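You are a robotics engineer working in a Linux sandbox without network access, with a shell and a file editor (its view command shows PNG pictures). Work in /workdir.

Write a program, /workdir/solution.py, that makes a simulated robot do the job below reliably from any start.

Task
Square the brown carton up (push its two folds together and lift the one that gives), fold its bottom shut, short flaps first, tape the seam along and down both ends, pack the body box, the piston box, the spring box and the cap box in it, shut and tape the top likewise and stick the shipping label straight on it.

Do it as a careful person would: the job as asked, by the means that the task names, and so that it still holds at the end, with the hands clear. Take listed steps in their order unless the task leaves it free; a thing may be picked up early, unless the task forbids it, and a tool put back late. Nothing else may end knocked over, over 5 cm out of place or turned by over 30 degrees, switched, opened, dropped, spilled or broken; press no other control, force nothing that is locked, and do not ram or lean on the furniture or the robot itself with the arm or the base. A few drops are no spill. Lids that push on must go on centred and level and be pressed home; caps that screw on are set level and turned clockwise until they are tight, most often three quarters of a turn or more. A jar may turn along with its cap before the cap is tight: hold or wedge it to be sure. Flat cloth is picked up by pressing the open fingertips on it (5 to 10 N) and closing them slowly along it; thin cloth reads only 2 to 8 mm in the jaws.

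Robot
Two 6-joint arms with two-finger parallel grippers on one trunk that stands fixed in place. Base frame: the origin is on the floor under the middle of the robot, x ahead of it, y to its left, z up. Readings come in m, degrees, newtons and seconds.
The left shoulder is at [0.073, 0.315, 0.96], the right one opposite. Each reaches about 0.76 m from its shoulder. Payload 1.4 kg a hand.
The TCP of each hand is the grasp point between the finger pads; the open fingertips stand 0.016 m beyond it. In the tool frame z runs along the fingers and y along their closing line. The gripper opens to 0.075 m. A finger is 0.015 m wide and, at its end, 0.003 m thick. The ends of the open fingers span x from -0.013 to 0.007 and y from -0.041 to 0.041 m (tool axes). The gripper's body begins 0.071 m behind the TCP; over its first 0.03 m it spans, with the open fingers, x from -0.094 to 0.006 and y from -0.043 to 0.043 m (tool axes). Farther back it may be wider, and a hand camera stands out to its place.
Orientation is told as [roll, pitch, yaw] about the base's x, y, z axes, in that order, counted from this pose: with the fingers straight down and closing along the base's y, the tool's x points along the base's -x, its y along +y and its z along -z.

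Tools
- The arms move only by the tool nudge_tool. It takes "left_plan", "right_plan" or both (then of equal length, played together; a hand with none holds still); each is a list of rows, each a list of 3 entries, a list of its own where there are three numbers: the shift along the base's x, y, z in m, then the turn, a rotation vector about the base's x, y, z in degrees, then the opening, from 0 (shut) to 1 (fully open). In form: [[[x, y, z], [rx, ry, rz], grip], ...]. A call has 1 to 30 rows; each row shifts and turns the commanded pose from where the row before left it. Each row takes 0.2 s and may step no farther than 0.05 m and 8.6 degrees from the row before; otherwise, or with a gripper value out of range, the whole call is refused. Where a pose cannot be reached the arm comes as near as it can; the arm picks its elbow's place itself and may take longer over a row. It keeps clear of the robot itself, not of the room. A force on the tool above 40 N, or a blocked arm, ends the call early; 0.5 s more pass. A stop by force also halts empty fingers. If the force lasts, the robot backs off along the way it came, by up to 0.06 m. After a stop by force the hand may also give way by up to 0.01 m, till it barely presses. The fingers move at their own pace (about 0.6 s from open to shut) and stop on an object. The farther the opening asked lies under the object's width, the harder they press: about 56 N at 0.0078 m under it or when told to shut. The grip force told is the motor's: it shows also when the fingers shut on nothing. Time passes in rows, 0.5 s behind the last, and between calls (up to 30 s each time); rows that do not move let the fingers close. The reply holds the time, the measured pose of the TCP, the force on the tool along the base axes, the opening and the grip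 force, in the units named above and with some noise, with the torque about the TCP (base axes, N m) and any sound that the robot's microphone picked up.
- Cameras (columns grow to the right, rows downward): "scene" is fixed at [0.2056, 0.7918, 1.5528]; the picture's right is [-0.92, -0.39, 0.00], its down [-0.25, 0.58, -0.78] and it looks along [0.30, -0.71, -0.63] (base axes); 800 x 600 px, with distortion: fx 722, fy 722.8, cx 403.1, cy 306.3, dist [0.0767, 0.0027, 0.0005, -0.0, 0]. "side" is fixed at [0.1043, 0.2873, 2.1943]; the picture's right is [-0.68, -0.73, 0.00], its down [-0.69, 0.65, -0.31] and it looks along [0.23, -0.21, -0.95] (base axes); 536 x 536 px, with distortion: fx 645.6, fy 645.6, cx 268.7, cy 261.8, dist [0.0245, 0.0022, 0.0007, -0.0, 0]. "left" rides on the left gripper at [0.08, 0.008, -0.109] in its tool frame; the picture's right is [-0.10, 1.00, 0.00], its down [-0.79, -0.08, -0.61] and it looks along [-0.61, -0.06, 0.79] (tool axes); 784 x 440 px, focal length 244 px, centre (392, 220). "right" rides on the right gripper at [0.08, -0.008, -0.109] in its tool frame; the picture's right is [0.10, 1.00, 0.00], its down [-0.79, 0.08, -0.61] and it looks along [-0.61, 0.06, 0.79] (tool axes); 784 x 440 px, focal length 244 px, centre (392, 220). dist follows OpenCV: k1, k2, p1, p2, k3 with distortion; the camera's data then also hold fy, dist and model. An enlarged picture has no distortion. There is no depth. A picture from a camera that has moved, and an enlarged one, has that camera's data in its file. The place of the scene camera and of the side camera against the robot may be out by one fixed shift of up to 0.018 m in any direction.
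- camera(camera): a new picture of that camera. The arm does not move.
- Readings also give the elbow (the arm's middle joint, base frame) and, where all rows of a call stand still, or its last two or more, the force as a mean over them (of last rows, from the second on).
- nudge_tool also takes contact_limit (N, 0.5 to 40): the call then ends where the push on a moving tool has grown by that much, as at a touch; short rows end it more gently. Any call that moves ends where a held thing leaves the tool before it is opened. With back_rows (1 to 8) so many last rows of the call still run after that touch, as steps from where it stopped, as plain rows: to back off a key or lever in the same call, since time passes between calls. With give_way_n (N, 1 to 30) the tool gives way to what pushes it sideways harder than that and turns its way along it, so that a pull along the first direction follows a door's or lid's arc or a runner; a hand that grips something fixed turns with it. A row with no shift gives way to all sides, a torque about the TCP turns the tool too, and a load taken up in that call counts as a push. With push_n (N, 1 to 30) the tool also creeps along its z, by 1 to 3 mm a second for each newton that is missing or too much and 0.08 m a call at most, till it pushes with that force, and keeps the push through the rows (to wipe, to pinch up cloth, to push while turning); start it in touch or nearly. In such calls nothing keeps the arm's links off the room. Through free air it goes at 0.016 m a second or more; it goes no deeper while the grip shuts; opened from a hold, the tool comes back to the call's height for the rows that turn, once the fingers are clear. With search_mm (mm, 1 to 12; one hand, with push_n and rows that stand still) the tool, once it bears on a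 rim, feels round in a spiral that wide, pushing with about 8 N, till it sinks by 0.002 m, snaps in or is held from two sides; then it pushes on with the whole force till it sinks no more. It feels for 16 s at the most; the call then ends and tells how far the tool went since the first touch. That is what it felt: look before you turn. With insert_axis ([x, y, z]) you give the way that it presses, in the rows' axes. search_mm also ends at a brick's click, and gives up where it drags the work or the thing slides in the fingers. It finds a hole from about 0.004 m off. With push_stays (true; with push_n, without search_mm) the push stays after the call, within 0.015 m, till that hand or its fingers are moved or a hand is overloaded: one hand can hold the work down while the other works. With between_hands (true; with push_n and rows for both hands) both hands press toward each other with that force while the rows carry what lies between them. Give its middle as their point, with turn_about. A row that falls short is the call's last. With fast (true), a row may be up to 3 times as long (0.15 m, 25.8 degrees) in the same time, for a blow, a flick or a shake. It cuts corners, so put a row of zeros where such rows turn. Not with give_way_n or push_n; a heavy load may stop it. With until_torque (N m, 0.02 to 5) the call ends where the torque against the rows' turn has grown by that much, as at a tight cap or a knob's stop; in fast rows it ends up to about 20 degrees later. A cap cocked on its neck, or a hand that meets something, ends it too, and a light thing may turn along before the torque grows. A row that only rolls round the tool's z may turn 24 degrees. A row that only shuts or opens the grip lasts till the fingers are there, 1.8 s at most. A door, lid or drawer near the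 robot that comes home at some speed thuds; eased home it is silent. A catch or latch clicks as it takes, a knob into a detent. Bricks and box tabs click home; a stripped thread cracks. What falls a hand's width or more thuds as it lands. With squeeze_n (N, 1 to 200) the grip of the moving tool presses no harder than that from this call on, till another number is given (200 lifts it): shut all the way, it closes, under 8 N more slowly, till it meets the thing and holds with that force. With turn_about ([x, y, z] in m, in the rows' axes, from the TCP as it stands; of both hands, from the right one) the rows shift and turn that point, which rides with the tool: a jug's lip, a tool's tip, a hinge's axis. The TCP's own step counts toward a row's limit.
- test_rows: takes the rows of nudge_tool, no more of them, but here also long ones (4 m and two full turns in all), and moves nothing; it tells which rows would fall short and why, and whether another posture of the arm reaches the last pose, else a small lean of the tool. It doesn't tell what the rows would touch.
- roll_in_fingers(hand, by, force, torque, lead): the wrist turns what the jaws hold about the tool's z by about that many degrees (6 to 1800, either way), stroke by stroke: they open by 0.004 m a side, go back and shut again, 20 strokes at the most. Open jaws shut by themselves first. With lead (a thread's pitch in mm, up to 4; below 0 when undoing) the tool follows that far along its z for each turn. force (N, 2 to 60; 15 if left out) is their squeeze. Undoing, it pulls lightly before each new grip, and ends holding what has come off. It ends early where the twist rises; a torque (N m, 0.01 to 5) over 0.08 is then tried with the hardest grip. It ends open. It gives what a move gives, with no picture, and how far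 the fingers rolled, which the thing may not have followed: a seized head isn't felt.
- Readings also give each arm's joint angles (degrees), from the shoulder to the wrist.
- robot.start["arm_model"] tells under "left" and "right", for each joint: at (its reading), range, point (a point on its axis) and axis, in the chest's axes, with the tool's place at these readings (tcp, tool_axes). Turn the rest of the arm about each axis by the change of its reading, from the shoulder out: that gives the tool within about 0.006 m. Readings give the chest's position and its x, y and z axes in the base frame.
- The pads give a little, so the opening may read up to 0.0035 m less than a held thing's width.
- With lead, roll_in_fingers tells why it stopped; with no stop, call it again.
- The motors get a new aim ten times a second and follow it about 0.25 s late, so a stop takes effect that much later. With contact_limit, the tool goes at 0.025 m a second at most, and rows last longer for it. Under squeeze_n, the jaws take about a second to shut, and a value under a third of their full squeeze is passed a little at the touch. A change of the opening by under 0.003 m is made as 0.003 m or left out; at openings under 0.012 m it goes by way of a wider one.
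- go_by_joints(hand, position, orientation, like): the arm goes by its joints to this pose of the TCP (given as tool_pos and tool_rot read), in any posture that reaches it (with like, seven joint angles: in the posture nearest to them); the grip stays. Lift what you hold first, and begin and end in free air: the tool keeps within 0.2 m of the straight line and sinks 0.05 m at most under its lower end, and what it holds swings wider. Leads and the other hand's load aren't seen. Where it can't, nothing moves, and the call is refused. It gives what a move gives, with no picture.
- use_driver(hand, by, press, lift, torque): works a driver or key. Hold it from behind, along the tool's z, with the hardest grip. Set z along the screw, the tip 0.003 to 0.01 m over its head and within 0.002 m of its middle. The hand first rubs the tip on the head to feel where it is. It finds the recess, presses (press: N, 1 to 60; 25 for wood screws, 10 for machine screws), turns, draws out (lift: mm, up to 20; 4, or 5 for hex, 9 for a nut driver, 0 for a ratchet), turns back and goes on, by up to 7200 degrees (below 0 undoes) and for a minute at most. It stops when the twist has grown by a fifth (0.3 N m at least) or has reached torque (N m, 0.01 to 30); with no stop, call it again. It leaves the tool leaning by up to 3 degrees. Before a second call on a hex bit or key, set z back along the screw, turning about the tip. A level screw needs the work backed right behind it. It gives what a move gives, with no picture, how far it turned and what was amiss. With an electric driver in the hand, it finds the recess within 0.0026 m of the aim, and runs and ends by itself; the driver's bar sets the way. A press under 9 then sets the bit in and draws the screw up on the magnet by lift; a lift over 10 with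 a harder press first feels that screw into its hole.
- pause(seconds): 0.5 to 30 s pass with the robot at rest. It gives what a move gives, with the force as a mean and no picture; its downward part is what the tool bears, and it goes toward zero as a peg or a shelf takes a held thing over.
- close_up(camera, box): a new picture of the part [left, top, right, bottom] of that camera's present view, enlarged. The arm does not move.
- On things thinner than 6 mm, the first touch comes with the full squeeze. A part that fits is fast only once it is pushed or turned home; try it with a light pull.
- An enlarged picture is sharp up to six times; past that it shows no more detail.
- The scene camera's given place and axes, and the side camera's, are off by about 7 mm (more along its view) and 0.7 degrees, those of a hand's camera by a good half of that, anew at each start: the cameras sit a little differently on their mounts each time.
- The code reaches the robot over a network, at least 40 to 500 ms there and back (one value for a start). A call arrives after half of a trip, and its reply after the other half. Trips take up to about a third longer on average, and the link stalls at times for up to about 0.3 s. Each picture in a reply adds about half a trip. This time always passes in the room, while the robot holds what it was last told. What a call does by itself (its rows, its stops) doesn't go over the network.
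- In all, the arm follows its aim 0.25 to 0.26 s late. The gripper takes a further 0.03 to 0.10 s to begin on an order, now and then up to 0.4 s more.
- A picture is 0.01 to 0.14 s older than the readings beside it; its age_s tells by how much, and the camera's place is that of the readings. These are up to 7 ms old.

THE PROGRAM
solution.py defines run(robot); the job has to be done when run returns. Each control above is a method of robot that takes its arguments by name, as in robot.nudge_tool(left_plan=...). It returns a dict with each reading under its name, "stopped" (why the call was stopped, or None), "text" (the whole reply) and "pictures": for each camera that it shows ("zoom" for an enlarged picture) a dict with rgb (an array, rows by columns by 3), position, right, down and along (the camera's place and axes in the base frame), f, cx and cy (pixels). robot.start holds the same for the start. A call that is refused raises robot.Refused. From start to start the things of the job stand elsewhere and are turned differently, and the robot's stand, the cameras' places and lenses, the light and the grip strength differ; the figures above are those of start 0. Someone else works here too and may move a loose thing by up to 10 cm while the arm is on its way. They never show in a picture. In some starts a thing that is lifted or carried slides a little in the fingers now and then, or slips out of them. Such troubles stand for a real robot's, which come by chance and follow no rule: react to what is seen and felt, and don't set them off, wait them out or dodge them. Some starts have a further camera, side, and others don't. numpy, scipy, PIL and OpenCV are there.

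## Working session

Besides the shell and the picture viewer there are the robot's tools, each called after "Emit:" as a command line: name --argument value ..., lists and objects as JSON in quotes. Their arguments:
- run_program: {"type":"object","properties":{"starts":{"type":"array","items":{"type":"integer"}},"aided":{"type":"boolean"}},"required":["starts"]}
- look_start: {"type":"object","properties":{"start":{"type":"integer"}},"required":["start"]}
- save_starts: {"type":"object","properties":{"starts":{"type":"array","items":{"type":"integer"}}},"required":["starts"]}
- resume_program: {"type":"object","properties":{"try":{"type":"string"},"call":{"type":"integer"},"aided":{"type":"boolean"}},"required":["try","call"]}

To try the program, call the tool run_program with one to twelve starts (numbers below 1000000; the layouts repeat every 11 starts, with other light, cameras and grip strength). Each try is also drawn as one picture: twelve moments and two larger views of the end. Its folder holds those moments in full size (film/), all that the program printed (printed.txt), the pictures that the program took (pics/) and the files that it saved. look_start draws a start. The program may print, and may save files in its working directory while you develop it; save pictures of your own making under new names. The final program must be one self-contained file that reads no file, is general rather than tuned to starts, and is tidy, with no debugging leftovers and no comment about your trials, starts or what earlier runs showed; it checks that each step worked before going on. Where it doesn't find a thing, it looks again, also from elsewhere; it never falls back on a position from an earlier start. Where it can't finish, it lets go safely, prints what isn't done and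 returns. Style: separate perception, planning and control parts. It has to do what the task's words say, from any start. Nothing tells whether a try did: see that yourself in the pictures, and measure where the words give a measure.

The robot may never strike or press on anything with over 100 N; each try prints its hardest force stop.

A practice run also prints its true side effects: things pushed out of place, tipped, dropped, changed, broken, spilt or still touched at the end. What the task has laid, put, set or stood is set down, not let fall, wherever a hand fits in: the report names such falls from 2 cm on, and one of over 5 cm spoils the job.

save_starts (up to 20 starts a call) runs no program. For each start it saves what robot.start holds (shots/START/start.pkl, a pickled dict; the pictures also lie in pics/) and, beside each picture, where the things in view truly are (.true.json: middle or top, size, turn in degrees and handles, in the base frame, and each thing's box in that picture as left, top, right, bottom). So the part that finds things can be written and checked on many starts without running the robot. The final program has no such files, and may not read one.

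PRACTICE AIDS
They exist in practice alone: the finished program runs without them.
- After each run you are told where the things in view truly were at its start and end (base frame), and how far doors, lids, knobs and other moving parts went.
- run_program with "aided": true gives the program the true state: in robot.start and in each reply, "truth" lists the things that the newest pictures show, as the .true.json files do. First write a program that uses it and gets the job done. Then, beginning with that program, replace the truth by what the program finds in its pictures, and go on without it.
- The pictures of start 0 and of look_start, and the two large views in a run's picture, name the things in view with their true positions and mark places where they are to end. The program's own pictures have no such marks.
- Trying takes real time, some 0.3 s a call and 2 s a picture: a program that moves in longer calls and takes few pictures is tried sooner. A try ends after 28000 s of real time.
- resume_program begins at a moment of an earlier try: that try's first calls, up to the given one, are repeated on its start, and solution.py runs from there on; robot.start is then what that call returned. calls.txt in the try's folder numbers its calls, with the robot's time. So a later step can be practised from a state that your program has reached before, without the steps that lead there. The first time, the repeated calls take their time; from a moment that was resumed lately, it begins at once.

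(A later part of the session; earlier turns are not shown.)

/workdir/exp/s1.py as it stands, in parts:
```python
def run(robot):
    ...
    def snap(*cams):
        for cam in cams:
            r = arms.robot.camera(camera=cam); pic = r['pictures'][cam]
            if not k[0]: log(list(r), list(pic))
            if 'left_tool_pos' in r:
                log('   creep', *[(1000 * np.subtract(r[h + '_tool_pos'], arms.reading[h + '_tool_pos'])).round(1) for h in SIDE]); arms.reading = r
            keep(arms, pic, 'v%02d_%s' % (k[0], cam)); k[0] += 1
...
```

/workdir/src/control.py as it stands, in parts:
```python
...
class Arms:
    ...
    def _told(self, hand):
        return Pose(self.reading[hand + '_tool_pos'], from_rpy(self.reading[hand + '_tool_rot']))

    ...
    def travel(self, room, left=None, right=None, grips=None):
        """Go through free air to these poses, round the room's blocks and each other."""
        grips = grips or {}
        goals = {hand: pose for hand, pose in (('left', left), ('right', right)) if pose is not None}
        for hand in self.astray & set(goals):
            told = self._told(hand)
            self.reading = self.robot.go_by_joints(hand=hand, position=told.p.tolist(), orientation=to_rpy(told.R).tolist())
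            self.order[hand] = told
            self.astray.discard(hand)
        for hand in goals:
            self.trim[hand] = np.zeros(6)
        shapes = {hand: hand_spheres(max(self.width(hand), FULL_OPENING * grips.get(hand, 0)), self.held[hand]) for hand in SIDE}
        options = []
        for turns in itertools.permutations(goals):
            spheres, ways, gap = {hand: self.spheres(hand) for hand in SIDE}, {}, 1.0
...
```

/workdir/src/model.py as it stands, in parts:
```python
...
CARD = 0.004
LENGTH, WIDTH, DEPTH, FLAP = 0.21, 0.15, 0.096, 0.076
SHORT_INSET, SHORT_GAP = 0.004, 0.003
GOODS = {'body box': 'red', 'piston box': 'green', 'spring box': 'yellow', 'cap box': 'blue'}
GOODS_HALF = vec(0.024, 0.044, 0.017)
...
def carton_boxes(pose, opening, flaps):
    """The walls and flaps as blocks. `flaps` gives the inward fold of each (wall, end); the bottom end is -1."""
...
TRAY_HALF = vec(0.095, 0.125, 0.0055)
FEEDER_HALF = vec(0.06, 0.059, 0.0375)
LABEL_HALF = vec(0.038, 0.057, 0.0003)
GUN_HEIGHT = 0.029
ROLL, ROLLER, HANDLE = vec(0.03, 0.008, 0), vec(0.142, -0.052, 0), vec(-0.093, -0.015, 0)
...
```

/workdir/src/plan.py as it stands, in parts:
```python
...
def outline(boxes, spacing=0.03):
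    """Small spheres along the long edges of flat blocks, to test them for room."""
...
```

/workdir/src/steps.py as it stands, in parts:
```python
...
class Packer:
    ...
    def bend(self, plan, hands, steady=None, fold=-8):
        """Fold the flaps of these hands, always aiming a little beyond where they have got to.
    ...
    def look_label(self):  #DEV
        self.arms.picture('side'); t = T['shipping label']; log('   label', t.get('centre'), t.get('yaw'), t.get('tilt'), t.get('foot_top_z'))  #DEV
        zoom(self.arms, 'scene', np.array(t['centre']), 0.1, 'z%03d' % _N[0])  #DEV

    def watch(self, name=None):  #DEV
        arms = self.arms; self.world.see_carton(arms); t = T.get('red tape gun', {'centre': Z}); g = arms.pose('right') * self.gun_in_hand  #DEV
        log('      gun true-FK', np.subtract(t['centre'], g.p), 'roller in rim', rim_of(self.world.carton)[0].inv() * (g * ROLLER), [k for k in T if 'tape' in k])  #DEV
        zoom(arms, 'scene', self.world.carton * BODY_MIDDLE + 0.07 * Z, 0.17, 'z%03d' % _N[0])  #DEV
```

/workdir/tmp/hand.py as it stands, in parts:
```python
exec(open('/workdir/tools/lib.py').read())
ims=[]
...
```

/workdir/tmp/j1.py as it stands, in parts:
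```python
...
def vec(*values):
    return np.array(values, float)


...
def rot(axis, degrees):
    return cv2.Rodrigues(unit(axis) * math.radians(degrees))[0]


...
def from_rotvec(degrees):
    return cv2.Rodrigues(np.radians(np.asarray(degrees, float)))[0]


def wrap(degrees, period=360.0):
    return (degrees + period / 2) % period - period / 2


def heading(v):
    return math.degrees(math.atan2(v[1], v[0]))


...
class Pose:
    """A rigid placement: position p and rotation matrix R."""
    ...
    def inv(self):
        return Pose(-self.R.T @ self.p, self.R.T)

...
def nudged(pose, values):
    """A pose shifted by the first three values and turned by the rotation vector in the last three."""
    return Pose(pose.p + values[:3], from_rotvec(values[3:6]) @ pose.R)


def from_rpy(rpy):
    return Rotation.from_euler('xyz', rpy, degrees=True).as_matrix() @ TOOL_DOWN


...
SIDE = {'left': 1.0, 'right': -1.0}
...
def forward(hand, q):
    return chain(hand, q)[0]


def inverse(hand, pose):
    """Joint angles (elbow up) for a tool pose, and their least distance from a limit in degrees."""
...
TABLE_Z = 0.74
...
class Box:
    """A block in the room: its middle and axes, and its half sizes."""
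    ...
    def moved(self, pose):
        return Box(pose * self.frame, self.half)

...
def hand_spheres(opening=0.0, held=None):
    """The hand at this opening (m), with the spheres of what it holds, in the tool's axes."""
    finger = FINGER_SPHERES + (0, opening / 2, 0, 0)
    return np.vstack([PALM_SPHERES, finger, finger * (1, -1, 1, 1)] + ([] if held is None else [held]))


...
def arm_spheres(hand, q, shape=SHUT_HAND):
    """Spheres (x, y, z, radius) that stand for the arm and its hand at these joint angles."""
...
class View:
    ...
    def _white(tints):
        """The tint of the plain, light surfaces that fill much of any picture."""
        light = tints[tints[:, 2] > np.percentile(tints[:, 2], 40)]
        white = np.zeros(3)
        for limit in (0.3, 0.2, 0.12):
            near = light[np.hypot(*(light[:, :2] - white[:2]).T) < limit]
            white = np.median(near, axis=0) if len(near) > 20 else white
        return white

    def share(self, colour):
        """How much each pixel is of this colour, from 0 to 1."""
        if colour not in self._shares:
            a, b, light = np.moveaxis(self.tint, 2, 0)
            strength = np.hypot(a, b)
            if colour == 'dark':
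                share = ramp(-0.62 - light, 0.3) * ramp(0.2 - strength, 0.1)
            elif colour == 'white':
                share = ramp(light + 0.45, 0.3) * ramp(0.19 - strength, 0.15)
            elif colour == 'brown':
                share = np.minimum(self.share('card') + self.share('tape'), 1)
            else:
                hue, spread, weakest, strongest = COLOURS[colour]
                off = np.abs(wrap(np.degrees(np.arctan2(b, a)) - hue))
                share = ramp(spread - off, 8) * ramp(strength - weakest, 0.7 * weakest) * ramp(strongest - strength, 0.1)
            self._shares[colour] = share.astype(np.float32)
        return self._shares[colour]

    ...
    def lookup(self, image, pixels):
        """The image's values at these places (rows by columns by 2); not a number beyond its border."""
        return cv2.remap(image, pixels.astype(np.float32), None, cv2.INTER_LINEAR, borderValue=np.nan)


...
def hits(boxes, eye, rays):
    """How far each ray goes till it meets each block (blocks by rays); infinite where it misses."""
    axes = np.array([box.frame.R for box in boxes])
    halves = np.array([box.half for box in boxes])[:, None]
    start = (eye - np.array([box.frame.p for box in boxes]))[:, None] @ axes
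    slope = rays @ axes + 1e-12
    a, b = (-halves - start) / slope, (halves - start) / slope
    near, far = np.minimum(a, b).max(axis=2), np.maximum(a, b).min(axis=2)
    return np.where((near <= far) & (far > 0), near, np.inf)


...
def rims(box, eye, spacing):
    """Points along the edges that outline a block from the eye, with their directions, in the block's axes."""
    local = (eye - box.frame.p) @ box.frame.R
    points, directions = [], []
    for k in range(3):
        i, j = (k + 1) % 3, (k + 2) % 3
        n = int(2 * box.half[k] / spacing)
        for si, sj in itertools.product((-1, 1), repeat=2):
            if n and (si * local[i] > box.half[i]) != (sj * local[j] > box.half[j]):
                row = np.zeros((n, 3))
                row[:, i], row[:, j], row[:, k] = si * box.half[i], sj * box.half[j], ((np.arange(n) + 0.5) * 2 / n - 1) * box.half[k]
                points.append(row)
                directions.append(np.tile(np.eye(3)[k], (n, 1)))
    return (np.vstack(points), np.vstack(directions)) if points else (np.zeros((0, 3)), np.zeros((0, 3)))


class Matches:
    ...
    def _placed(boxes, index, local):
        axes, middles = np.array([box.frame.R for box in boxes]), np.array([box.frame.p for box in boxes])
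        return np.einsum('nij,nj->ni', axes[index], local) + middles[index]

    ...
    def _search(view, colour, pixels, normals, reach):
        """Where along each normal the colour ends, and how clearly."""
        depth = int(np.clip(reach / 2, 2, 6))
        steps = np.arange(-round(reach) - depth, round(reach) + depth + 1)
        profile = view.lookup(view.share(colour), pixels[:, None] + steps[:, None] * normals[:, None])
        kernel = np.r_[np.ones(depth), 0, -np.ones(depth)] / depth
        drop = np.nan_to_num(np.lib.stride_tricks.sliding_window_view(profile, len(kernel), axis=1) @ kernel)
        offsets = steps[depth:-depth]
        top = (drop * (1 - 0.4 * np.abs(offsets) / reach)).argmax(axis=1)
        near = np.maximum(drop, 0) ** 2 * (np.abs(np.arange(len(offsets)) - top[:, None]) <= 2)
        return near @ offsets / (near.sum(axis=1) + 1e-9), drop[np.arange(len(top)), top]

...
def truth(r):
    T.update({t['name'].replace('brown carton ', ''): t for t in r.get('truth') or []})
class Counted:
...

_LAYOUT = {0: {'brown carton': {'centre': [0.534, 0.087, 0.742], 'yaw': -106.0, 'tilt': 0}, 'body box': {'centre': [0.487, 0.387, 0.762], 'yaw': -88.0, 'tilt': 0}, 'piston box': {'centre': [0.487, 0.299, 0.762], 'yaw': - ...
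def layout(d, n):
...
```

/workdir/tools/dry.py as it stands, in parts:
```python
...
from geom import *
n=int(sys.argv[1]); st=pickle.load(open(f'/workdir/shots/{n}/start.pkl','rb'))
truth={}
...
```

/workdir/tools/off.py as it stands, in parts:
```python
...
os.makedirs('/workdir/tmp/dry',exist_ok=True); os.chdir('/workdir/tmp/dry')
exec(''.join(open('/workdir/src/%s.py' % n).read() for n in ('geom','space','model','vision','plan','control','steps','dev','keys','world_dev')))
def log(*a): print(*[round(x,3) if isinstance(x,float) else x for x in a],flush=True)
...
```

View /workdir/tmp/m.png

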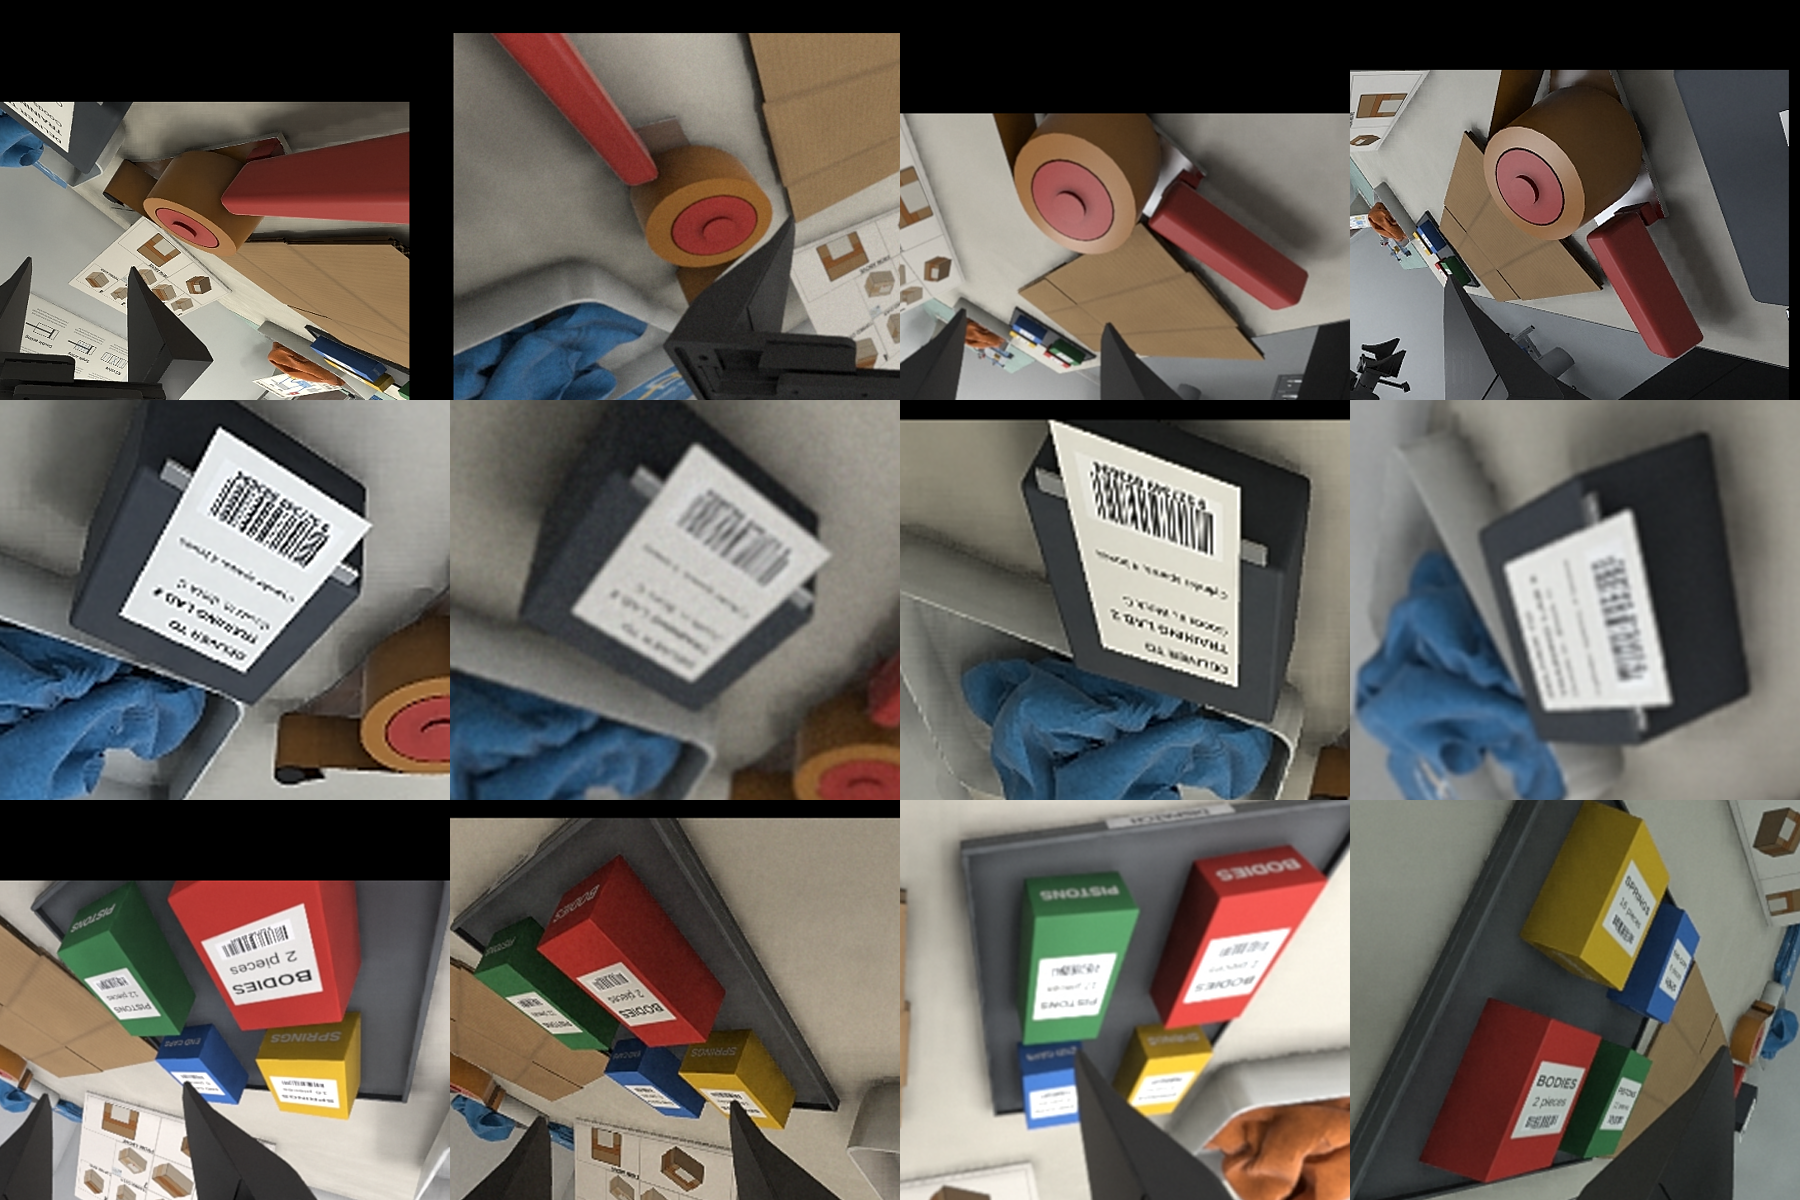

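```bash
cd /workdir && cp src/vision.py old/vision_v66.py && cat > src/vision.py <<'E'


# ---------------------------------------------------------------------------
# Perception: pictures and outlines
# ---------------------------------------------------------------------------

# Colours by their tint (log red/green, log green/blue, against white): hue in degrees, its tolerance, least strength.
COLOURS = {'brown': (55, 17, 0.19), 'tape': (56, 12, 0.54), 'red': (3, 20, 0.42), 'green': (146, 28, 0.27),
           'yellow': (79, 11, 0.5), 'blue': (-132, 28, 0.3)}


def ramp(values, width):
    return np.clip(values / width + 0.5, 0, 1)


def nearest_axes(matrix):
    u, _, v = np.linalg.svd(matrix)
    return u @ v


def picture_pose(picture):
    return Pose(picture['position'], nearest_axes(np.array([picture[k] for k in ('right', 'down', 'along')], float).T))


class View:
    """A picture, with the place and axes (right, down, along) of its camera and the spheres of the arms that hide parts of it."""

    def __init__(self, camera, picture, spheres, white=None):
        self.camera, self.spheres = camera, spheres
        self.pose = self.given = picture_pose(picture)
        self.focus = vec(picture['f'], picture.get('fy', picture['f']))
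        self.centre = vec(picture['cx'], picture['cy'])
        self.bend = (list(picture.get('dist', ())) + [0.0] * 2)[:2]
        self.size = vec(*picture['rgb'].shape[1::-1])
        self.rgb = picture['rgb']  #DEV
        logs = np.log(cv2.GaussianBlur(np.array(picture['rgb'], np.float32), (0, 0), 0.6) + 6)
        tint = np.dstack([logs[..., 0] - logs[..., 1], logs[..., 1] - logs[..., 2], logs.mean(axis=2)])
        self.white = self._white(tint[::4, ::4].reshape(-1, 3)) if white is None else white
        self.tint = tint - self.white.astype(np.float32)
        self._shares = {}

    @staticmethod
    def _white(tints):
        """The tint of the plain, light surfaces that fill much of any picture."""
        light = tints[tints[:, 2] > np.percentile(tints[:, 2], 40)]
        white = np.zeros(3)
        for limit in (0.3, 0.2, 0.12):
            near = light[np.hypot(*(light[:, :2] - white[:2]).T) < limit]
            white = np.median(near, axis=0) if len(near) > 20 else white
        return white

    def share(self, colour):
        """How much each pixel is of this colour, from 0 to 1."""
        if colour not in self._shares:
            a, b, light = np.moveaxis(self.tint, 2, 0)
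            strength = np.hypot(a, b)
            if colour == 'dark':
                share = ramp(-0.55 - light, 0.7) * ramp(0.27 - strength, 0.1)
            elif colour == 'white':
                share = ramp(light + 0.5, 1.0) * ramp(0.19 - strength, 0.15)
            else:
                hue, spread, weakest = COLOURS[colour]
                off = np.abs(wrap(np.degrees(np.arctan2(b, a)) - hue))
                share = ramp(spread - off, 8) * ramp(strength - weakest, 0.7 * weakest)
            self._shares[colour] = share.astype(np.float32)
        return self._shares[colour]

    def depth(self, points):
        return (points - self.pose.p) @ self.pose.R[:, 2]

    def project(self, points, pose=None):
        pose = pose or self.pose
        local = (np.atleast_2d(points) - pose.p) @ pose.R
        flat = local[:, :2] / np.maximum(local[:, 2:], 0.01)
        if self.bend[0]:
            square = np.minimum((flat ** 2).sum(axis=1, keepdims=True), 2)
            flat = flat * (1 + self.bend[0] * square + self.bend[1] * square ** 2)
        return self.centre + self.focus * flat

    def rays(self, pixels):
        bent = flat = (np.atleast_2d(pixels) - self.centre) / self.focus
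        for _ in range(4 if self.bend[0] else 0):
            square = np.minimum((flat ** 2).sum(axis=1, keepdims=True), 2)
            flat = bent / (1 + self.bend[0] * square + self.bend[1] * square ** 2)
        rays = np.column_stack([flat, np.ones(len(flat))]) @ self.pose.R.T
        return rays / np.linalg.norm(rays, axis=1, keepdims=True)

    def lookup(self, image, pixels):
        """The image's values at these places (rows by columns by 2); not a number beyond its border."""
        return cv2.remap(image, pixels.astype(np.float32), None, cv2.INTER_LINEAR, borderValue=np.nan)

    def shows(self, points, boxes):
        """Which of the points are in the picture, with none of the blocks and no arm in front of them."""
        pixels, eye = self.project(points), self.pose.p
        shown = (self.depth(points) > 0.03) & np.all((pixels > 2) & (pixels < self.size - 3), axis=1)
        distance = np.linalg.norm(points[shown] - eye, axis=1)
        rays = (points[shown] - eye) / distance[:, None]
        middles, radii = self.spheres[:, :3] - eye, self.spheres[:, 3] + 0.004
        square = (middles ** 2).sum(axis=1)
        along = rays @ middles.T
        nearest = np.clip(along, 0, distance[:, None])
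        hidden = (square - nearest * (2 * along - nearest) < radii ** 2) & (square > (radii + 0.016) ** 2)
        shown[shown] = ~hidden.any(axis=1) & (hits(boxes, eye, rays).min(axis=0) > distance - 0.003)
        return shown


def hits(boxes, eye, rays):
    """How far each ray goes till it meets each block (blocks by rays); infinite where it misses."""
    axes = np.array([box.frame.R for box in boxes])
    halves = np.array([box.half for box in boxes])[:, None]
    start = (eye - np.array([box.frame.p for box in boxes]))[:, None] @ axes
    slope = rays @ axes + 1e-12
    a, b = (-halves - start) / slope, (halves - start) / slope
    near, far = np.minimum(a, b).max(axis=2), np.maximum(a, b).min(axis=2)
    return np.where((near <= far) & (far > 0), near, np.inf)


def rims(box, eye, spacing):
    """Points along the edges that outline a block from the eye, with their directions, in the block's axes."""
    local = (eye - box.frame.p) @ box.frame.R
    points, directions = [np.zeros((0, 3))], [np.zeros((0, 3))]
    for k in range(3):
        i, j = (k + 1) % 3, (k + 2) % 3
        n = int(2 * box.half[k] / spacing)
        for si, sj in itertools.product((-1, 1), repeat=2):
            if n and (si * local[i] > box.half[i]) != (sj * local[j] > box.half[j]):
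                row = np.zeros((n, 3))
                row[:, i], row[:, j], row[:, k] = si * box.half[i], sj * box.half[j], ((np.arange(n) + 0.5) * 2 / n - 1) * box.half[k]
                points.append(row)
                directions.append(np.tile(np.eye(3)[k], (n, 1)))
    return np.vstack(points), np.vstack(directions)


def frames_of(parts):
    return np.array([box.frame.R for box, _ in parts]), np.array([box.frame.p for box, _ in parts])


class Matches:
    """Points on the outlines of parts (blocks with their colours), each with the place where a view shows that outline.

    The other parts only hide them, or lie behind them in the same colour."""

    STEPS, DEPTH = 5, 3

    def __init__(self, view, parts, others, reach, spacing=0.008):
        boxes, eye = [box for box, _ in parts + others], view.pose.p
        colours = np.array([colour or '' for _, colour in parts + others])
        found = [(i, *rims(box, eye, spacing)) for i, (box, colour) in enumerate(parts) if colour]
        self.view, self.index = view, np.concatenate([np.full(len(local), i) for i, local, _ in found])
        self.local = np.vstack([local for _, local, _ in found])
        axes, middles = frames_of(parts)
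        points = self.points(axes, middles)
        ahead = points + 1e-3 * np.einsum('nij,nj->ni', axes[self.index], np.vstack([along for _, _, along in found]))
        pixels = view.project(points)
        normals = (view.project(ahead) - pixels) @ [[0, 1], [-1, 0]]
        normals /= np.linalg.norm(normals, axis=1, keepdims=True) + 1e-12
        normals *= np.where(((pixels - view.project(middles)[self.index]) * normals).sum(axis=1) < 0, -1, 1)[:, None]
        grain = np.maximum(view.depth(points), 0.03) / view.focus[0]
        keep = view.shows(points, boxes)
        for beyond in (1.5, 4.0):
            behind = hits(boxes, eye, view.rays((pixels + beyond * normals)[keep]))
            keep[keep] = np.isinf(behind.min(axis=0)) | (colours[behind.argmin(axis=0)] != colours[self.index[keep]])
        self.expected = self.index[keep]
        shift, quality = np.zeros(len(points)), np.zeros(len(points))
        for colour in set(colours[self.expected]):
            chosen = keep & (colours[self.index] == colour)
            shift[chosen], quality[chosen] = self._search(colour, pixels[chosen], normals[chosen], reach / grain[chosen])
        keep &= quality > 0.35
        noise = 0.6 + (0.001 if view.camera in SIDE else 0.0004) / grain
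        self.index, self.local, self.slopes = self.index[keep], self.local[keep], (normals / noise[:, None])[keep]
        self.targets = (pixels + shift[:, None] * normals)[keep]

    def points(self, axes, middles):
        return np.einsum('nij,nj->ni', axes[self.index], self.local) + middles[self.index]

    def _search(self, colour, pixels, normals, reach):
        """Where along each normal the colour ends, and how clearly."""
        pace = np.maximum(reach / self.STEPS, 0.8)
        steps = np.arange(-self.STEPS - self.DEPTH, self.STEPS + self.DEPTH + 1)
        profile = self.view.lookup(self.view.share(colour), pixels[:, None] + steps[:, None] * (pace[:, None] * normals)[:, None])
        kernel = np.r_[np.ones(self.DEPTH), 0, -np.ones(self.DEPTH)] / self.DEPTH
        drop = np.nan_to_num(np.lib.stride_tricks.sliding_window_view(profile, len(kernel), axis=1) @ kernel)
        top = (drop * (1 - 0.4 * np.abs(steps[self.DEPTH:-self.DEPTH]) / self.STEPS)).argmax(axis=1)
        between = (steps[1:] + steps[:-1]) / 2
        falls = np.maximum(np.nan_to_num(-np.diff(profile, axis=1)), 0) ** 2 * (np.abs(between - (top - self.STEPS)[:, None]) < 2)
        return pace * (falls @ between) / (falls.sum(axis=1) + 1e-9), drop[np.arange(len(top)), top]

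    def misses(self, frames, pose=None):
        """How far the outlines lie from the places found, with the parts in these frames, in units of the usual error."""
        return ((self.view.project(self.points(*frames), pose) - self.targets) * self.slopes).sum(axis=1)


def solve(misses, start, spread, scale, rounds=3):
    """Robust least squares: values that make the misses small, drawn weakly toward zero, and how unsure each of them stays."""
    values = np.array(start, float)
    for _ in range(rounds):
        now = misses(values)
        slope = np.array([(misses(values + 1e-3 * step) - now) / 1e-3 for step in np.diag(spread)])
        weighted = slope / (scale ** 2 + now ** 2) / 6
        doubt = np.linalg.inv(weighted @ slope.T + np.eye(len(values)))
        values = values - spread * (doubt @ (weighted @ now + values / spread))
    return values, spread * np.sqrt(np.diag(doubt))


def fit(views, shape, spread, others, reaches):
    """The values for which the parts `shape(values)` fit the views, how unsure they are, and the share of the outline that is seen there."""
    values = np.zeros(len(spread))
    for reach in reaches:
        parts = shape(values)
        matches = [Matches(view, parts, others, reach) for view in views]

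        def misses(trial):
            frames = frames_of(shape(trial))
            return np.concatenate([match.misses(frames) for match in matches])

        values, doubt = solve(misses, values, np.array(spread, float), max(1.0, reach / 0.005))
    return values, doubt, (np.abs(misses(values)) < 2).sum() / (sum(len(match.expected) for match in matches) + 5)


CELL = 0.005
BENCH_X, BENCH_Y = np.arange(0.1, 0.9, CELL), np.arange(-0.75, 0.75, CELL)


def bench_map(views, colour, height, boxes):
    """For each spot at this height over the bench, how much the views speak for (up to 0.5) or against this colour there."""
    points = np.stack(np.meshgrid(BENCH_X, BENCH_Y, [height], indexing='ij'), axis=-1).reshape(-1, 3)
    shape = len(BENCH_X), len(BENCH_Y)
    total, count = np.zeros(shape), np.full(shape, 0.15)
    for view in views:
        sight = view.pose.p - points
        weight = (view.shows(points, boxes) * (sight[:, 2] / np.linalg.norm(sight, axis=1)) ** 2).reshape(shape)
        total += weight * np.nan_to_num(view.lookup(view.share(colour), view.project(points).reshape(*shape, 2)) - 0.5)
        count += weight
    return total / count


def search(views, parts, boxes, near, radius):
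    """Where on the bench the parts, given about the base's z axis, are seen best: a shift with a turn, and a mark up to 1."""
    size = math.ceil(max(np.hypot(*box.corners()[:, :2].T).max() for box, _ in parts) / CELL) + 5
    colours = sorted({colour for _, colour in parts if colour})
    maps = [bench_map(views, colour, np.mean([box.corners()[:, 2].max() for box, own in parts if own == colour]), boxes) for colour in colours]
    allowed = np.hypot(BENCH_X[:, None] - near[0], BENCH_Y - near[1]) < radius
    options = []
    for yaw in range(0, 360, 10):
        paint, score = np.zeros((2 * size + 1,) * 2, np.uint8), 0.0
        for box, colour in parts:
            if colour:
                corners = np.round(16 * (size + (box.corners() @ rot(Z, yaw).T)[:, 1::-1] / CELL)).astype(np.int32)
                cv2.fillConvexPoly(paint, cv2.convexHull(corners), colours.index(colour) + 1, shift=4)
        for k, evidence in enumerate(maps):
            inside = paint == k + 1
            ring = cv2.dilate(inside.astype(np.uint8), np.ones((9, 9))) - inside
            score = score + cv2.filter2D(evidence, -1, inside / inside.sum() - ring / ring.sum(), borderType=cv2.BORDER_CONSTANT)
        i, j = np.unravel_index(np.where(allowed, score, -1).argmax(), score.shape)
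        options.append((Pose((BENCH_X[i], BENCH_Y[j], 0), rot(Z, yaw)), score[i, j] / len(maps)))
    return max(options, key=lambda option: option[1])
E
cat >> src/model.py <<'E'


def disc(middle, radius, half_height):
    """Blocks that together make an upright cylinder."""
    return [Box(Pose(middle, rot(Z, angle)), (0.99 * radius, 0.267 * radius, half_height)) for angle in range(0, 180, 30)]


# How the things look: blocks in their own axes, each with its colour.
LOOKS = {name: [(Box(Pose(), GOODS_HALF), colour)] for name, colour in GOODS.items()}
LOOKS['tray'] = [(Box(Pose(), TRAY_HALF), 'dark')]
LOOKS['label'] = [(Box(Pose((0, 0.026, -0.038)), FEEDER_HALF), 'dark'), (Box(Pose(), LABEL_HALF), 'white')]
LOOKS['gun'] = ([(box, 'brown') for box in disc(ROLL, 0.052, 0.024)] + [(box, 'red') for box in disc(ROLL + 0.025 * Z, 0.033, 0.001)]
                + [(Box(Pose(HANDLE), (0.0625, 0.011, 0.017)), 'red'), (Box(Pose((0.112, -0.032, 0), rot(Z, -35)), (0.04, 0.012, 0.025)), None)])
HEIGHTS = {'carton': CARD / 2, 'tray': TRAY_HALF[2], 'label': 2 * FEEDER_HALF[2], 'gun': GUN_HEIGHT, **dict.fromkeys(GOODS, 0.005 + GOODS_HALF[2])}
E
cat > src/sight.py <<'E'


# ---------------------------------------------------------------------------
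# Perception: the cameras and where things are
# ---------------------------------------------------------------------------

FIXED_ERROR, MOUNT_ERROR, JOINT_ERROR = [0.012] * 3 + [0.6] * 3, [0.003] * 3 + [0.4] * 3, [1.5] * 6
ROUGH, FINE = (0.04, 0.025, 0.015), (0.015, 0.008, 0.004, 0.004)


def slid(pose, x, y, yaw):
    return nudged(pose, vec(x, y, 0, 0, 0, yaw))


class Cameras:
    """Takes views, and works out how far the cameras and the arms' joints are from what is told of them."""

    def __init__(self, arms):
        pictures = arms.robot.start['pictures']
        self.fixed = [name for name in ('side', 'scene') if name in pictures]
        self.mount = {hand: arms.pose(hand).inv() * picture_pose(pictures[hand]) for hand in SIDE}
        self.error = {name: np.zeros(6) for name in self.fixed + list(SIDE)}
        self.white = {}

    def take(self, arms, name):
        view = View(name, arms.picture(name), np.vstack([arms.spheres(hand) for hand in SIDE]), self.white.get(name))
        self.white[name] = view.white
        view.joints = inverse(name, view.given * self.mount[name].inv())[0] if name in SIDE else None
        view.pose = self.place(view, self.error, arms.offset)
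        return view

    def place(self, view, error, offset):
        name = view.camera
        pose = forward(name, view.joints + offset[name]) * self.mount[name] if name in SIDE else view.given
        return pose * Pose(error[name][:3], from_rotvec(error[name][3:]))

    def align(self, arms, world, views, reaches):
        """Make all views agree with each other, by the errors of the cameras and joints and the places of the things."""
        things, names = world.things(), list(self.error)
        spread = np.concatenate([MOUNT_ERROR if name in SIDE else FIXED_ERROR for name in names] + 2 * [JOINT_ERROR] + len(things) * [(0.03, 0.03, 15)])
        values = np.concatenate([*self.error.values(), *arms.offset.values(), np.zeros(3 * len(things))])

        def state(trial):
            rows, moves = np.split(trial, [6 * len(names) + 12])
            rows = rows.reshape(-1, 6)
            return dict(zip(names, rows)), dict(zip(SIDE, rows[-2:])), {name: slid(things[name], *move) for name, move in zip(things, moves.reshape(-1, 3))}

        def parts(poses):
            return [part for name, pose in poses.items() for part in world.looks(name, pose)]

        def misses(trial):
            error, offset, poses = state(trial)
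            frames = frames_of(parts(poses))
            return np.concatenate([match.misses(frames, self.place(match.view, error, offset)) for match in matches])

        for reach in reaches:
            shown = parts(state(values)[2])
            matches = [Matches(view, shown, ROBOT_LOOKS, reach) for view in views]
            values, _ = solve(misses, values, spread, max(1.0, reach / 0.005), 2)
            self.error, arms.offset, poses = state(values)
            for view in views:
                view.pose = self.place(view, self.error, arms.offset)
        self.matches, self.frames = matches, frames_of(parts(poses))  #DEV
        for name, pose in poses.items():
            world.note(name, pose)
        return (np.abs(misses(values)) < 2).sum() / (sum(len(match.expected) for match in matches) + 5)


ROBOT_LOOKS = [(Box(Pose((0.02, 0, 0.897)), (0.11, 0.44, 0.028)), 'dark'), (Box(Pose((-0.02, 0, 1.4)), (0.04, 0.04, 0.5)), 'dark')]


class World:
    """What is known of the things on the bench."""

    def __init__(self, arms):
        self.cameras = Cameras(arms)
        self.carton = self.gun = self.gun_home = self.label = self.tray = self.edge = None
        self.goods, self.opening, self.flaps = {}, 2.0, {}

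    def things(self):
        things = {'carton': self.carton, 'gun': self.gun, 'label': self.label, 'tray': self.tray, **self.goods}
        return {name: pose for name, pose in things.items() if pose is not None}

    def note(self, name, pose):
        if name in GOODS:
            self.goods[name] = pose
        else:
            setattr(self, name, pose)

    def looks(self, name, pose):
        if name == 'carton':
            return [(box, 'brown') for box in carton_boxes(pose, self.opening, self.flaps).values()]
        return [(box.moved(pose), colour) for box, colour in LOOKS[name]]

    def others(self, name):
        return ROBOT_LOOKS + [part for other, pose in self.things().items() if other != name for part in self.looks(other, pose)]
E
cat > tools/lib.py <<'E'
import pickle, json, glob, sys, os, time
def log(*a): print(*[round(x, 3) if isinstance(x, float) else x for x in a])
DRY = False
exec(''.join(open('/workdir/src/%s.py' % n).read() for n in ('geom', 'space', 'model', 'vision', 'sight', 'plan')))
np.set_printoptions(precision=3, suppress=True, linewidth=170)
def loadshot(f):
    d = pickle.load(open(f[:-4] + '.pkl', 'rb')); d['pic']['rgb'] = cv2.imread(f)[:, :, ::-1]; return d
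def truths(n):
    T = {}
    for k in [k for k in range(20) if k % 11 == n % 11]:
        for f in glob.glob(f'/workdir/shots/{k}/pics/*.true.json'):
            for t in json.load(open(f))['things']: T[t['name'].replace('brown carton ', '')] = t
    return T
NAMES = {'carton': 'brown carton', 'gun': 'red tape gun', 'label': 'shipping label', 'tray': 'grey goods tray', **{k: k for k in GOODS}}
class Fake:
    """Arms that replay saved shots."""
    def __init__(self, folder, n):
        self.files = sorted(glob.glob(folder + '/v*.png')); self.offset = {h: np.zeros(6) for h in SIDE}
        self.robot = self; self.start = pickle.load(open(f'/workdir/shots/{n}/start.pkl', 'rb')); self.reading = self.start
        self.T = loadshot(self.files[-1])['truth']
    def joints(self, h): return inverse(h, Pose(self.reading[h + '_tool_pos'], from_rpy(self.reading[h + '_tool_rot'])))[0] + self.offset[h]
    def pose(self, h): return forward(h, self.joints(h))
    def spheres(self, h): return arm_spheres(h, self.joints(h), hand_spheres(self.reading[h + '_width']))
    def picture(self, name): return self.d['pic']
    def view(self, world, k):
        self.d = loadshot(self.files[k]); self.reading = self.d['state']
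        return world.cameras.take(self, self.files[k].split('_')[-1][:-4])
    def true(self, name): t = self.T[NAMES[name]]; return Pose(t['centre'], rot(Z, t['yaw']))
def perr(a, b, period=360):
    return '%5.1f %5.1f %5.1f' % (*(1000 * (a.p - b.p)[:2]), wrap(heading(a.R[:, 0]) - heading(b.R[:, 0]), period))
def drawm(m, frames, im=None, k=2):
    im = cv2.resize(np.ascontiguousarray(m.view.rgb), None, fx=k, fy=k, interpolation=cv2.INTER_CUBIC) if im is None else im
    e = m.misses(frames)
    for p, t, x in zip(m.view.project(m.points(*frames)), m.targets, e):
        a, b = (tuple(int(v) for v in (u + 0.5) * k) for u in (p, t))
        cv2.line(im, a, b, (0, 255, 0) if abs(x) < 2 else (255, 0, 255), 1); cv2.circle(im, a, 1, (0, 255, 0) if abs(x) < 2 else (255, 0, 255), -1)
    return im
def draw(view, parts, im=None, col=(255, 0, 255)):
    im = view.rgb.copy() if im is None else im
    for box, c in parts:
        if c:
            P = box.frame * rims(box, view.pose.p, 0.004)[0]
            for u, v in view.project(P[(P - view.pose.p) @ view.pose.R[:, 2] > 0.03]):
                if 0 <= u < im.shape[1] - 1 and 0 <= v < im.shape[0] - 1: im[int(v + .5), int(u + .5)] = col
    return im
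def sheet(ims, cols, w, out='/workdir/tmp/m.png'):
    h = max(int(i.shape[0] * w / i.shape[1]) for i in ims)
    ims = [cv2.resize(np.ascontiguousarray(i), (w, int(i.shape[0] * w / i.shape[1])), interpolation=cv2.INTER_AREA) for i in ims]
    ims = [np.pad(i, ((0, h - i.shape[0]), (0, 0), (0, 0))) for i in ims]; ims += [ims[0] * 0] * (-len(ims) % cols)
    cv2.imwrite(out, np.vstack([np.hstack(ims[i:i + cols]) for i in range(0, len(ims), cols)])[:, :, ::-1])
E
cat > tmp/a.py <<'E'
exec(open('/workdir/tools/lib.py').read())
for n in map(int, sys.argv[1:]):
    A = Fake(f'runs/067_start{n}', n); W = World(A); t0=time.time()
    views = [A.view(W, k) for k in range(4)]
    out=[]
    for name in ['carton','gun','label','piston box','spring box','tray','body box','cap box']:
        base = Pose((0,0,TABLE_Z+HEIGHTS[name])) * (Pose((-WIDTH/2,0,0)) if name=='carton' else Pose())
        near, radius = ((0.5,0),0.8) if name in ('carton','gun','label','piston box') else (W.goods['piston box'].p,0.22)
        place, mark = search(views, W.looks(name, base), [b for b,_ in ROBOT_LOOKS], near, radius)
        pose = place*base
        if name=='carton' and abs(wrap(heading(pose.R[:,0])+60))>90: pose = place*Pose(R=rot(Z,180))*base
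        W.note(name, pose); out.append('%s %.2f [%s]'%(name[:4],mark,perr(pose,A.true(name),360 if name in ('carton','gun','label') else 180)))
        if name=='carton': out.append('al %.2f [%s]'%(W.cameras.align(A,W,views,ROUGH+FINE[1:2]),perr(W.carton,A.true(name))))
    print(n,' '.join(out).replace('  ',' '),round(time.time()-t0))
E
python3 tmp/a.py 0 1 2 3 4 5 & python3 tmp/a.py 6 7 8 9 10 17; wait
```

```text
6 cart 0.74 [ 2.0 10.0  0.0] al 0.93 [ 4.8  4.5  0.5] gun 0.57 [ 12.0  5.0  0.0] labe 0.48 [ 13.0  5.0  0.0] pist 0.43 [ 8.0  6.0  3.0] spri 0.40 [ 1.0  3.0  1.0] tray 0.27 [ 7.0  2.0  0.0] body 0.42 [ 3.0  3.0 -2.0] cap 0.44 [ 6.0  6.0 -3.0] 4
7 cart 0.76 [ 2.3  3.5  2.0] al 0.97 [ 9.3 -0.7  0.5] gun 0.63 [ 18.0  3.0  1.0] labe 0.52 [ 11.0  1.0  3.0] pist 0.42 [ 10.0  2.0  4.0] spri 0.43 [ 6.0  1.0  2.0] tray 0.29 [ 8.0 -1.0  1.0] body 0.44 [ 8.0 -1.0 -1.0] cap 0.41 [ 8.0 -1.0 -2.0] 4
8 cart 0.65 [ 4.3 -6.5  2.0] al 0.92 [ 6.4 -12.3 -0.6] gun 0.56 [ 13.0 -8.0  0.0] labe 0.55 [ 6.0 -11.0 -2.0] pist 0.38 [ 3.0 -9.0  3.0] spri 0.35 [ 6.0 -12.0  1.0] tray 0.27 [ 2.0 -13.0  0.0] body 0.38 [ 3.0 -12.0 -2.0] cap 0.35 [ 1.0 -9.0 -3.0] 4
9 cart 0.51 [ 25.0 10.9 -1.0] al 0.94 [ 5.6 -3.4  0.9] gun 0.43 [ 17.0 -7.0  2.0] labe 0.48 [ 15.0 -5.0 -3.0] pist 0.37 [-27.0 21.0 53.0] spri 0.34 [-29.0 18.0 51.0] tray 0.28 [-283.0 -93.0 10.0] body 0.33 [-27.0 18.0 48.0] cap 0.37 [-29.0 16.0 47.0] 4
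10 cart 0.71 [ -5.7  8.5 -4.0] al 0.90 [ 8.8 -3.1 -0.5] gun 0.60 [ 14.0  0.0  0.0] labe 0.52 [ 8.0 -4.0  6.0] pist 0.36 [ 11.0 -2.0  3.0] spri 0.32 [ 8.0 -4.0  1.0] tray 0.23 [ 10.0 -5.0  0.0] body 0.36 [ 10.0 -5.0 -2.0] cap 0.36 [ 9.0 -6.0 -3.0] 5
17 cart 0.80 [ -3.0 -5.0  0.0] al 0.95 [ 3.8 -4.6 -0.2] gun 0.64 [ 7.0 -5.0  0.0] labe 0.47 [ 8.0 -5.0  0.0] pist 0.40 [ 3.0 -4.0  3.0] spri 0.41 [ 1.0 -7.0  1.0] tray 0.24 [ 2.0 -8.0  0.0] body 0.40 [ 3.0 -27.0  8.0] cap 0.45 [ 1.0 -4.0 -3.0] 4
0 cart 0.71 [ 6.7 -1.5 -4.0] al 0.94 [ 7.5 -9.3 -0.3] gun 0.60 [ 15.0 -9.0  1.0] labe 0.51 [ 7.0 -8.0 -5.0] pist 0.43 [ 3.0 -4.0  3.0] spri 0.42 [ 6.0 -7.0  1.0] tray 0.29 [ 2.0 -8.0  0.0] body 0.45 [ 3.0 -7.0 -2.0] cap 0.41 [ 6.0 -9.0 -3.0] 5
1 cart 0.73 [ 13.3 17.5 -1.0] al 0.89 [ 8.4  3.8  0.4] gun 0.61 [ 14.0  3.0  2.0] labe 0.50 [ 9.0  1.0  1.0] pist 0.38 [ 7.0  6.0  3.0] spri 0.37 [ 5.0  3.0  1.0] tray 0.28 [ 6.0  2.0  0.0] body 0.41 [ 7.0  8.0 -2.0] cap 0.36 [ 5.0  6.0 -3.0] 4
2 cart 0.65 [ -6.0 -11.1  4.0] al 0.92 [ 1.9 -0.4  0.1] gun 0.58 [ 7.0  2.0 -1.0] labe 0.41 [ 4.0 -3.0 -0.0] pist 0.33 [-38.0  9.0 -76.0] spri 0.36 [-41.0  3.0 -78.0] tray 0.21 [ -5.0 -4.0  1.0] body 0.38 [-34.0  6.0 -81.0] cap 0.38 [-40.0  6.0 -82.0] 4
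3 cart 0.76 [ 12.0 -13.1 -2.0] al 0.95 [ 12.4 -0.9  0.2] gun 0.58 [ 19.0 -1.0  3.0] labe 0.51 [ 18.0  2.0 -3.0] pist 0.42 [ 8.0 -4.0  3.0] spri 0.38 [ 6.0 -2.0  1.0] tray 0.25 [ 7.0 -43.0  0.0] body 0.35 [ 8.0 -2.0 -2.0] cap 0.39 [-34.0 -9.0 -83.0] 4
4 cart 0.75 [ -3.5 -12.7  1.0] al 0.96 [ 6.5 -8.7 -0.0] gun 0.64 [ 13.0 -9.0  4.0] labe 0.53 [ 11.0 -12.0  3.0] pist 0.33 [-31.0  1.0 -82.0] spri 0.32 [-40.0 -1.0 -84.0] tray 0.21 [-33.0 -28.0 -85.0] body 0.35 [ 2.0 -6.0 -7.0] cap 0.35 [-32.0  1.0 -88.0] 4
5 cart 0.74 [ 0.0  7.0 -2.0] al 0.96 [ 4.0  3.8 -0.3] gun 0.61 [ 12.0  5.0  2.0] labe 0.54 [ 7.0  1.0  6.0] pist 0.38 [ 3.0  1.0  3.0] spri 0.35 [ 1.0  3.0  1.0] tray 0.25 [ -3.0  7.0  0.0] body 0.36 [ -2.0  3.0 -2.0] cap 0.38 [ 1.0  6.0 -3.0] 4
```

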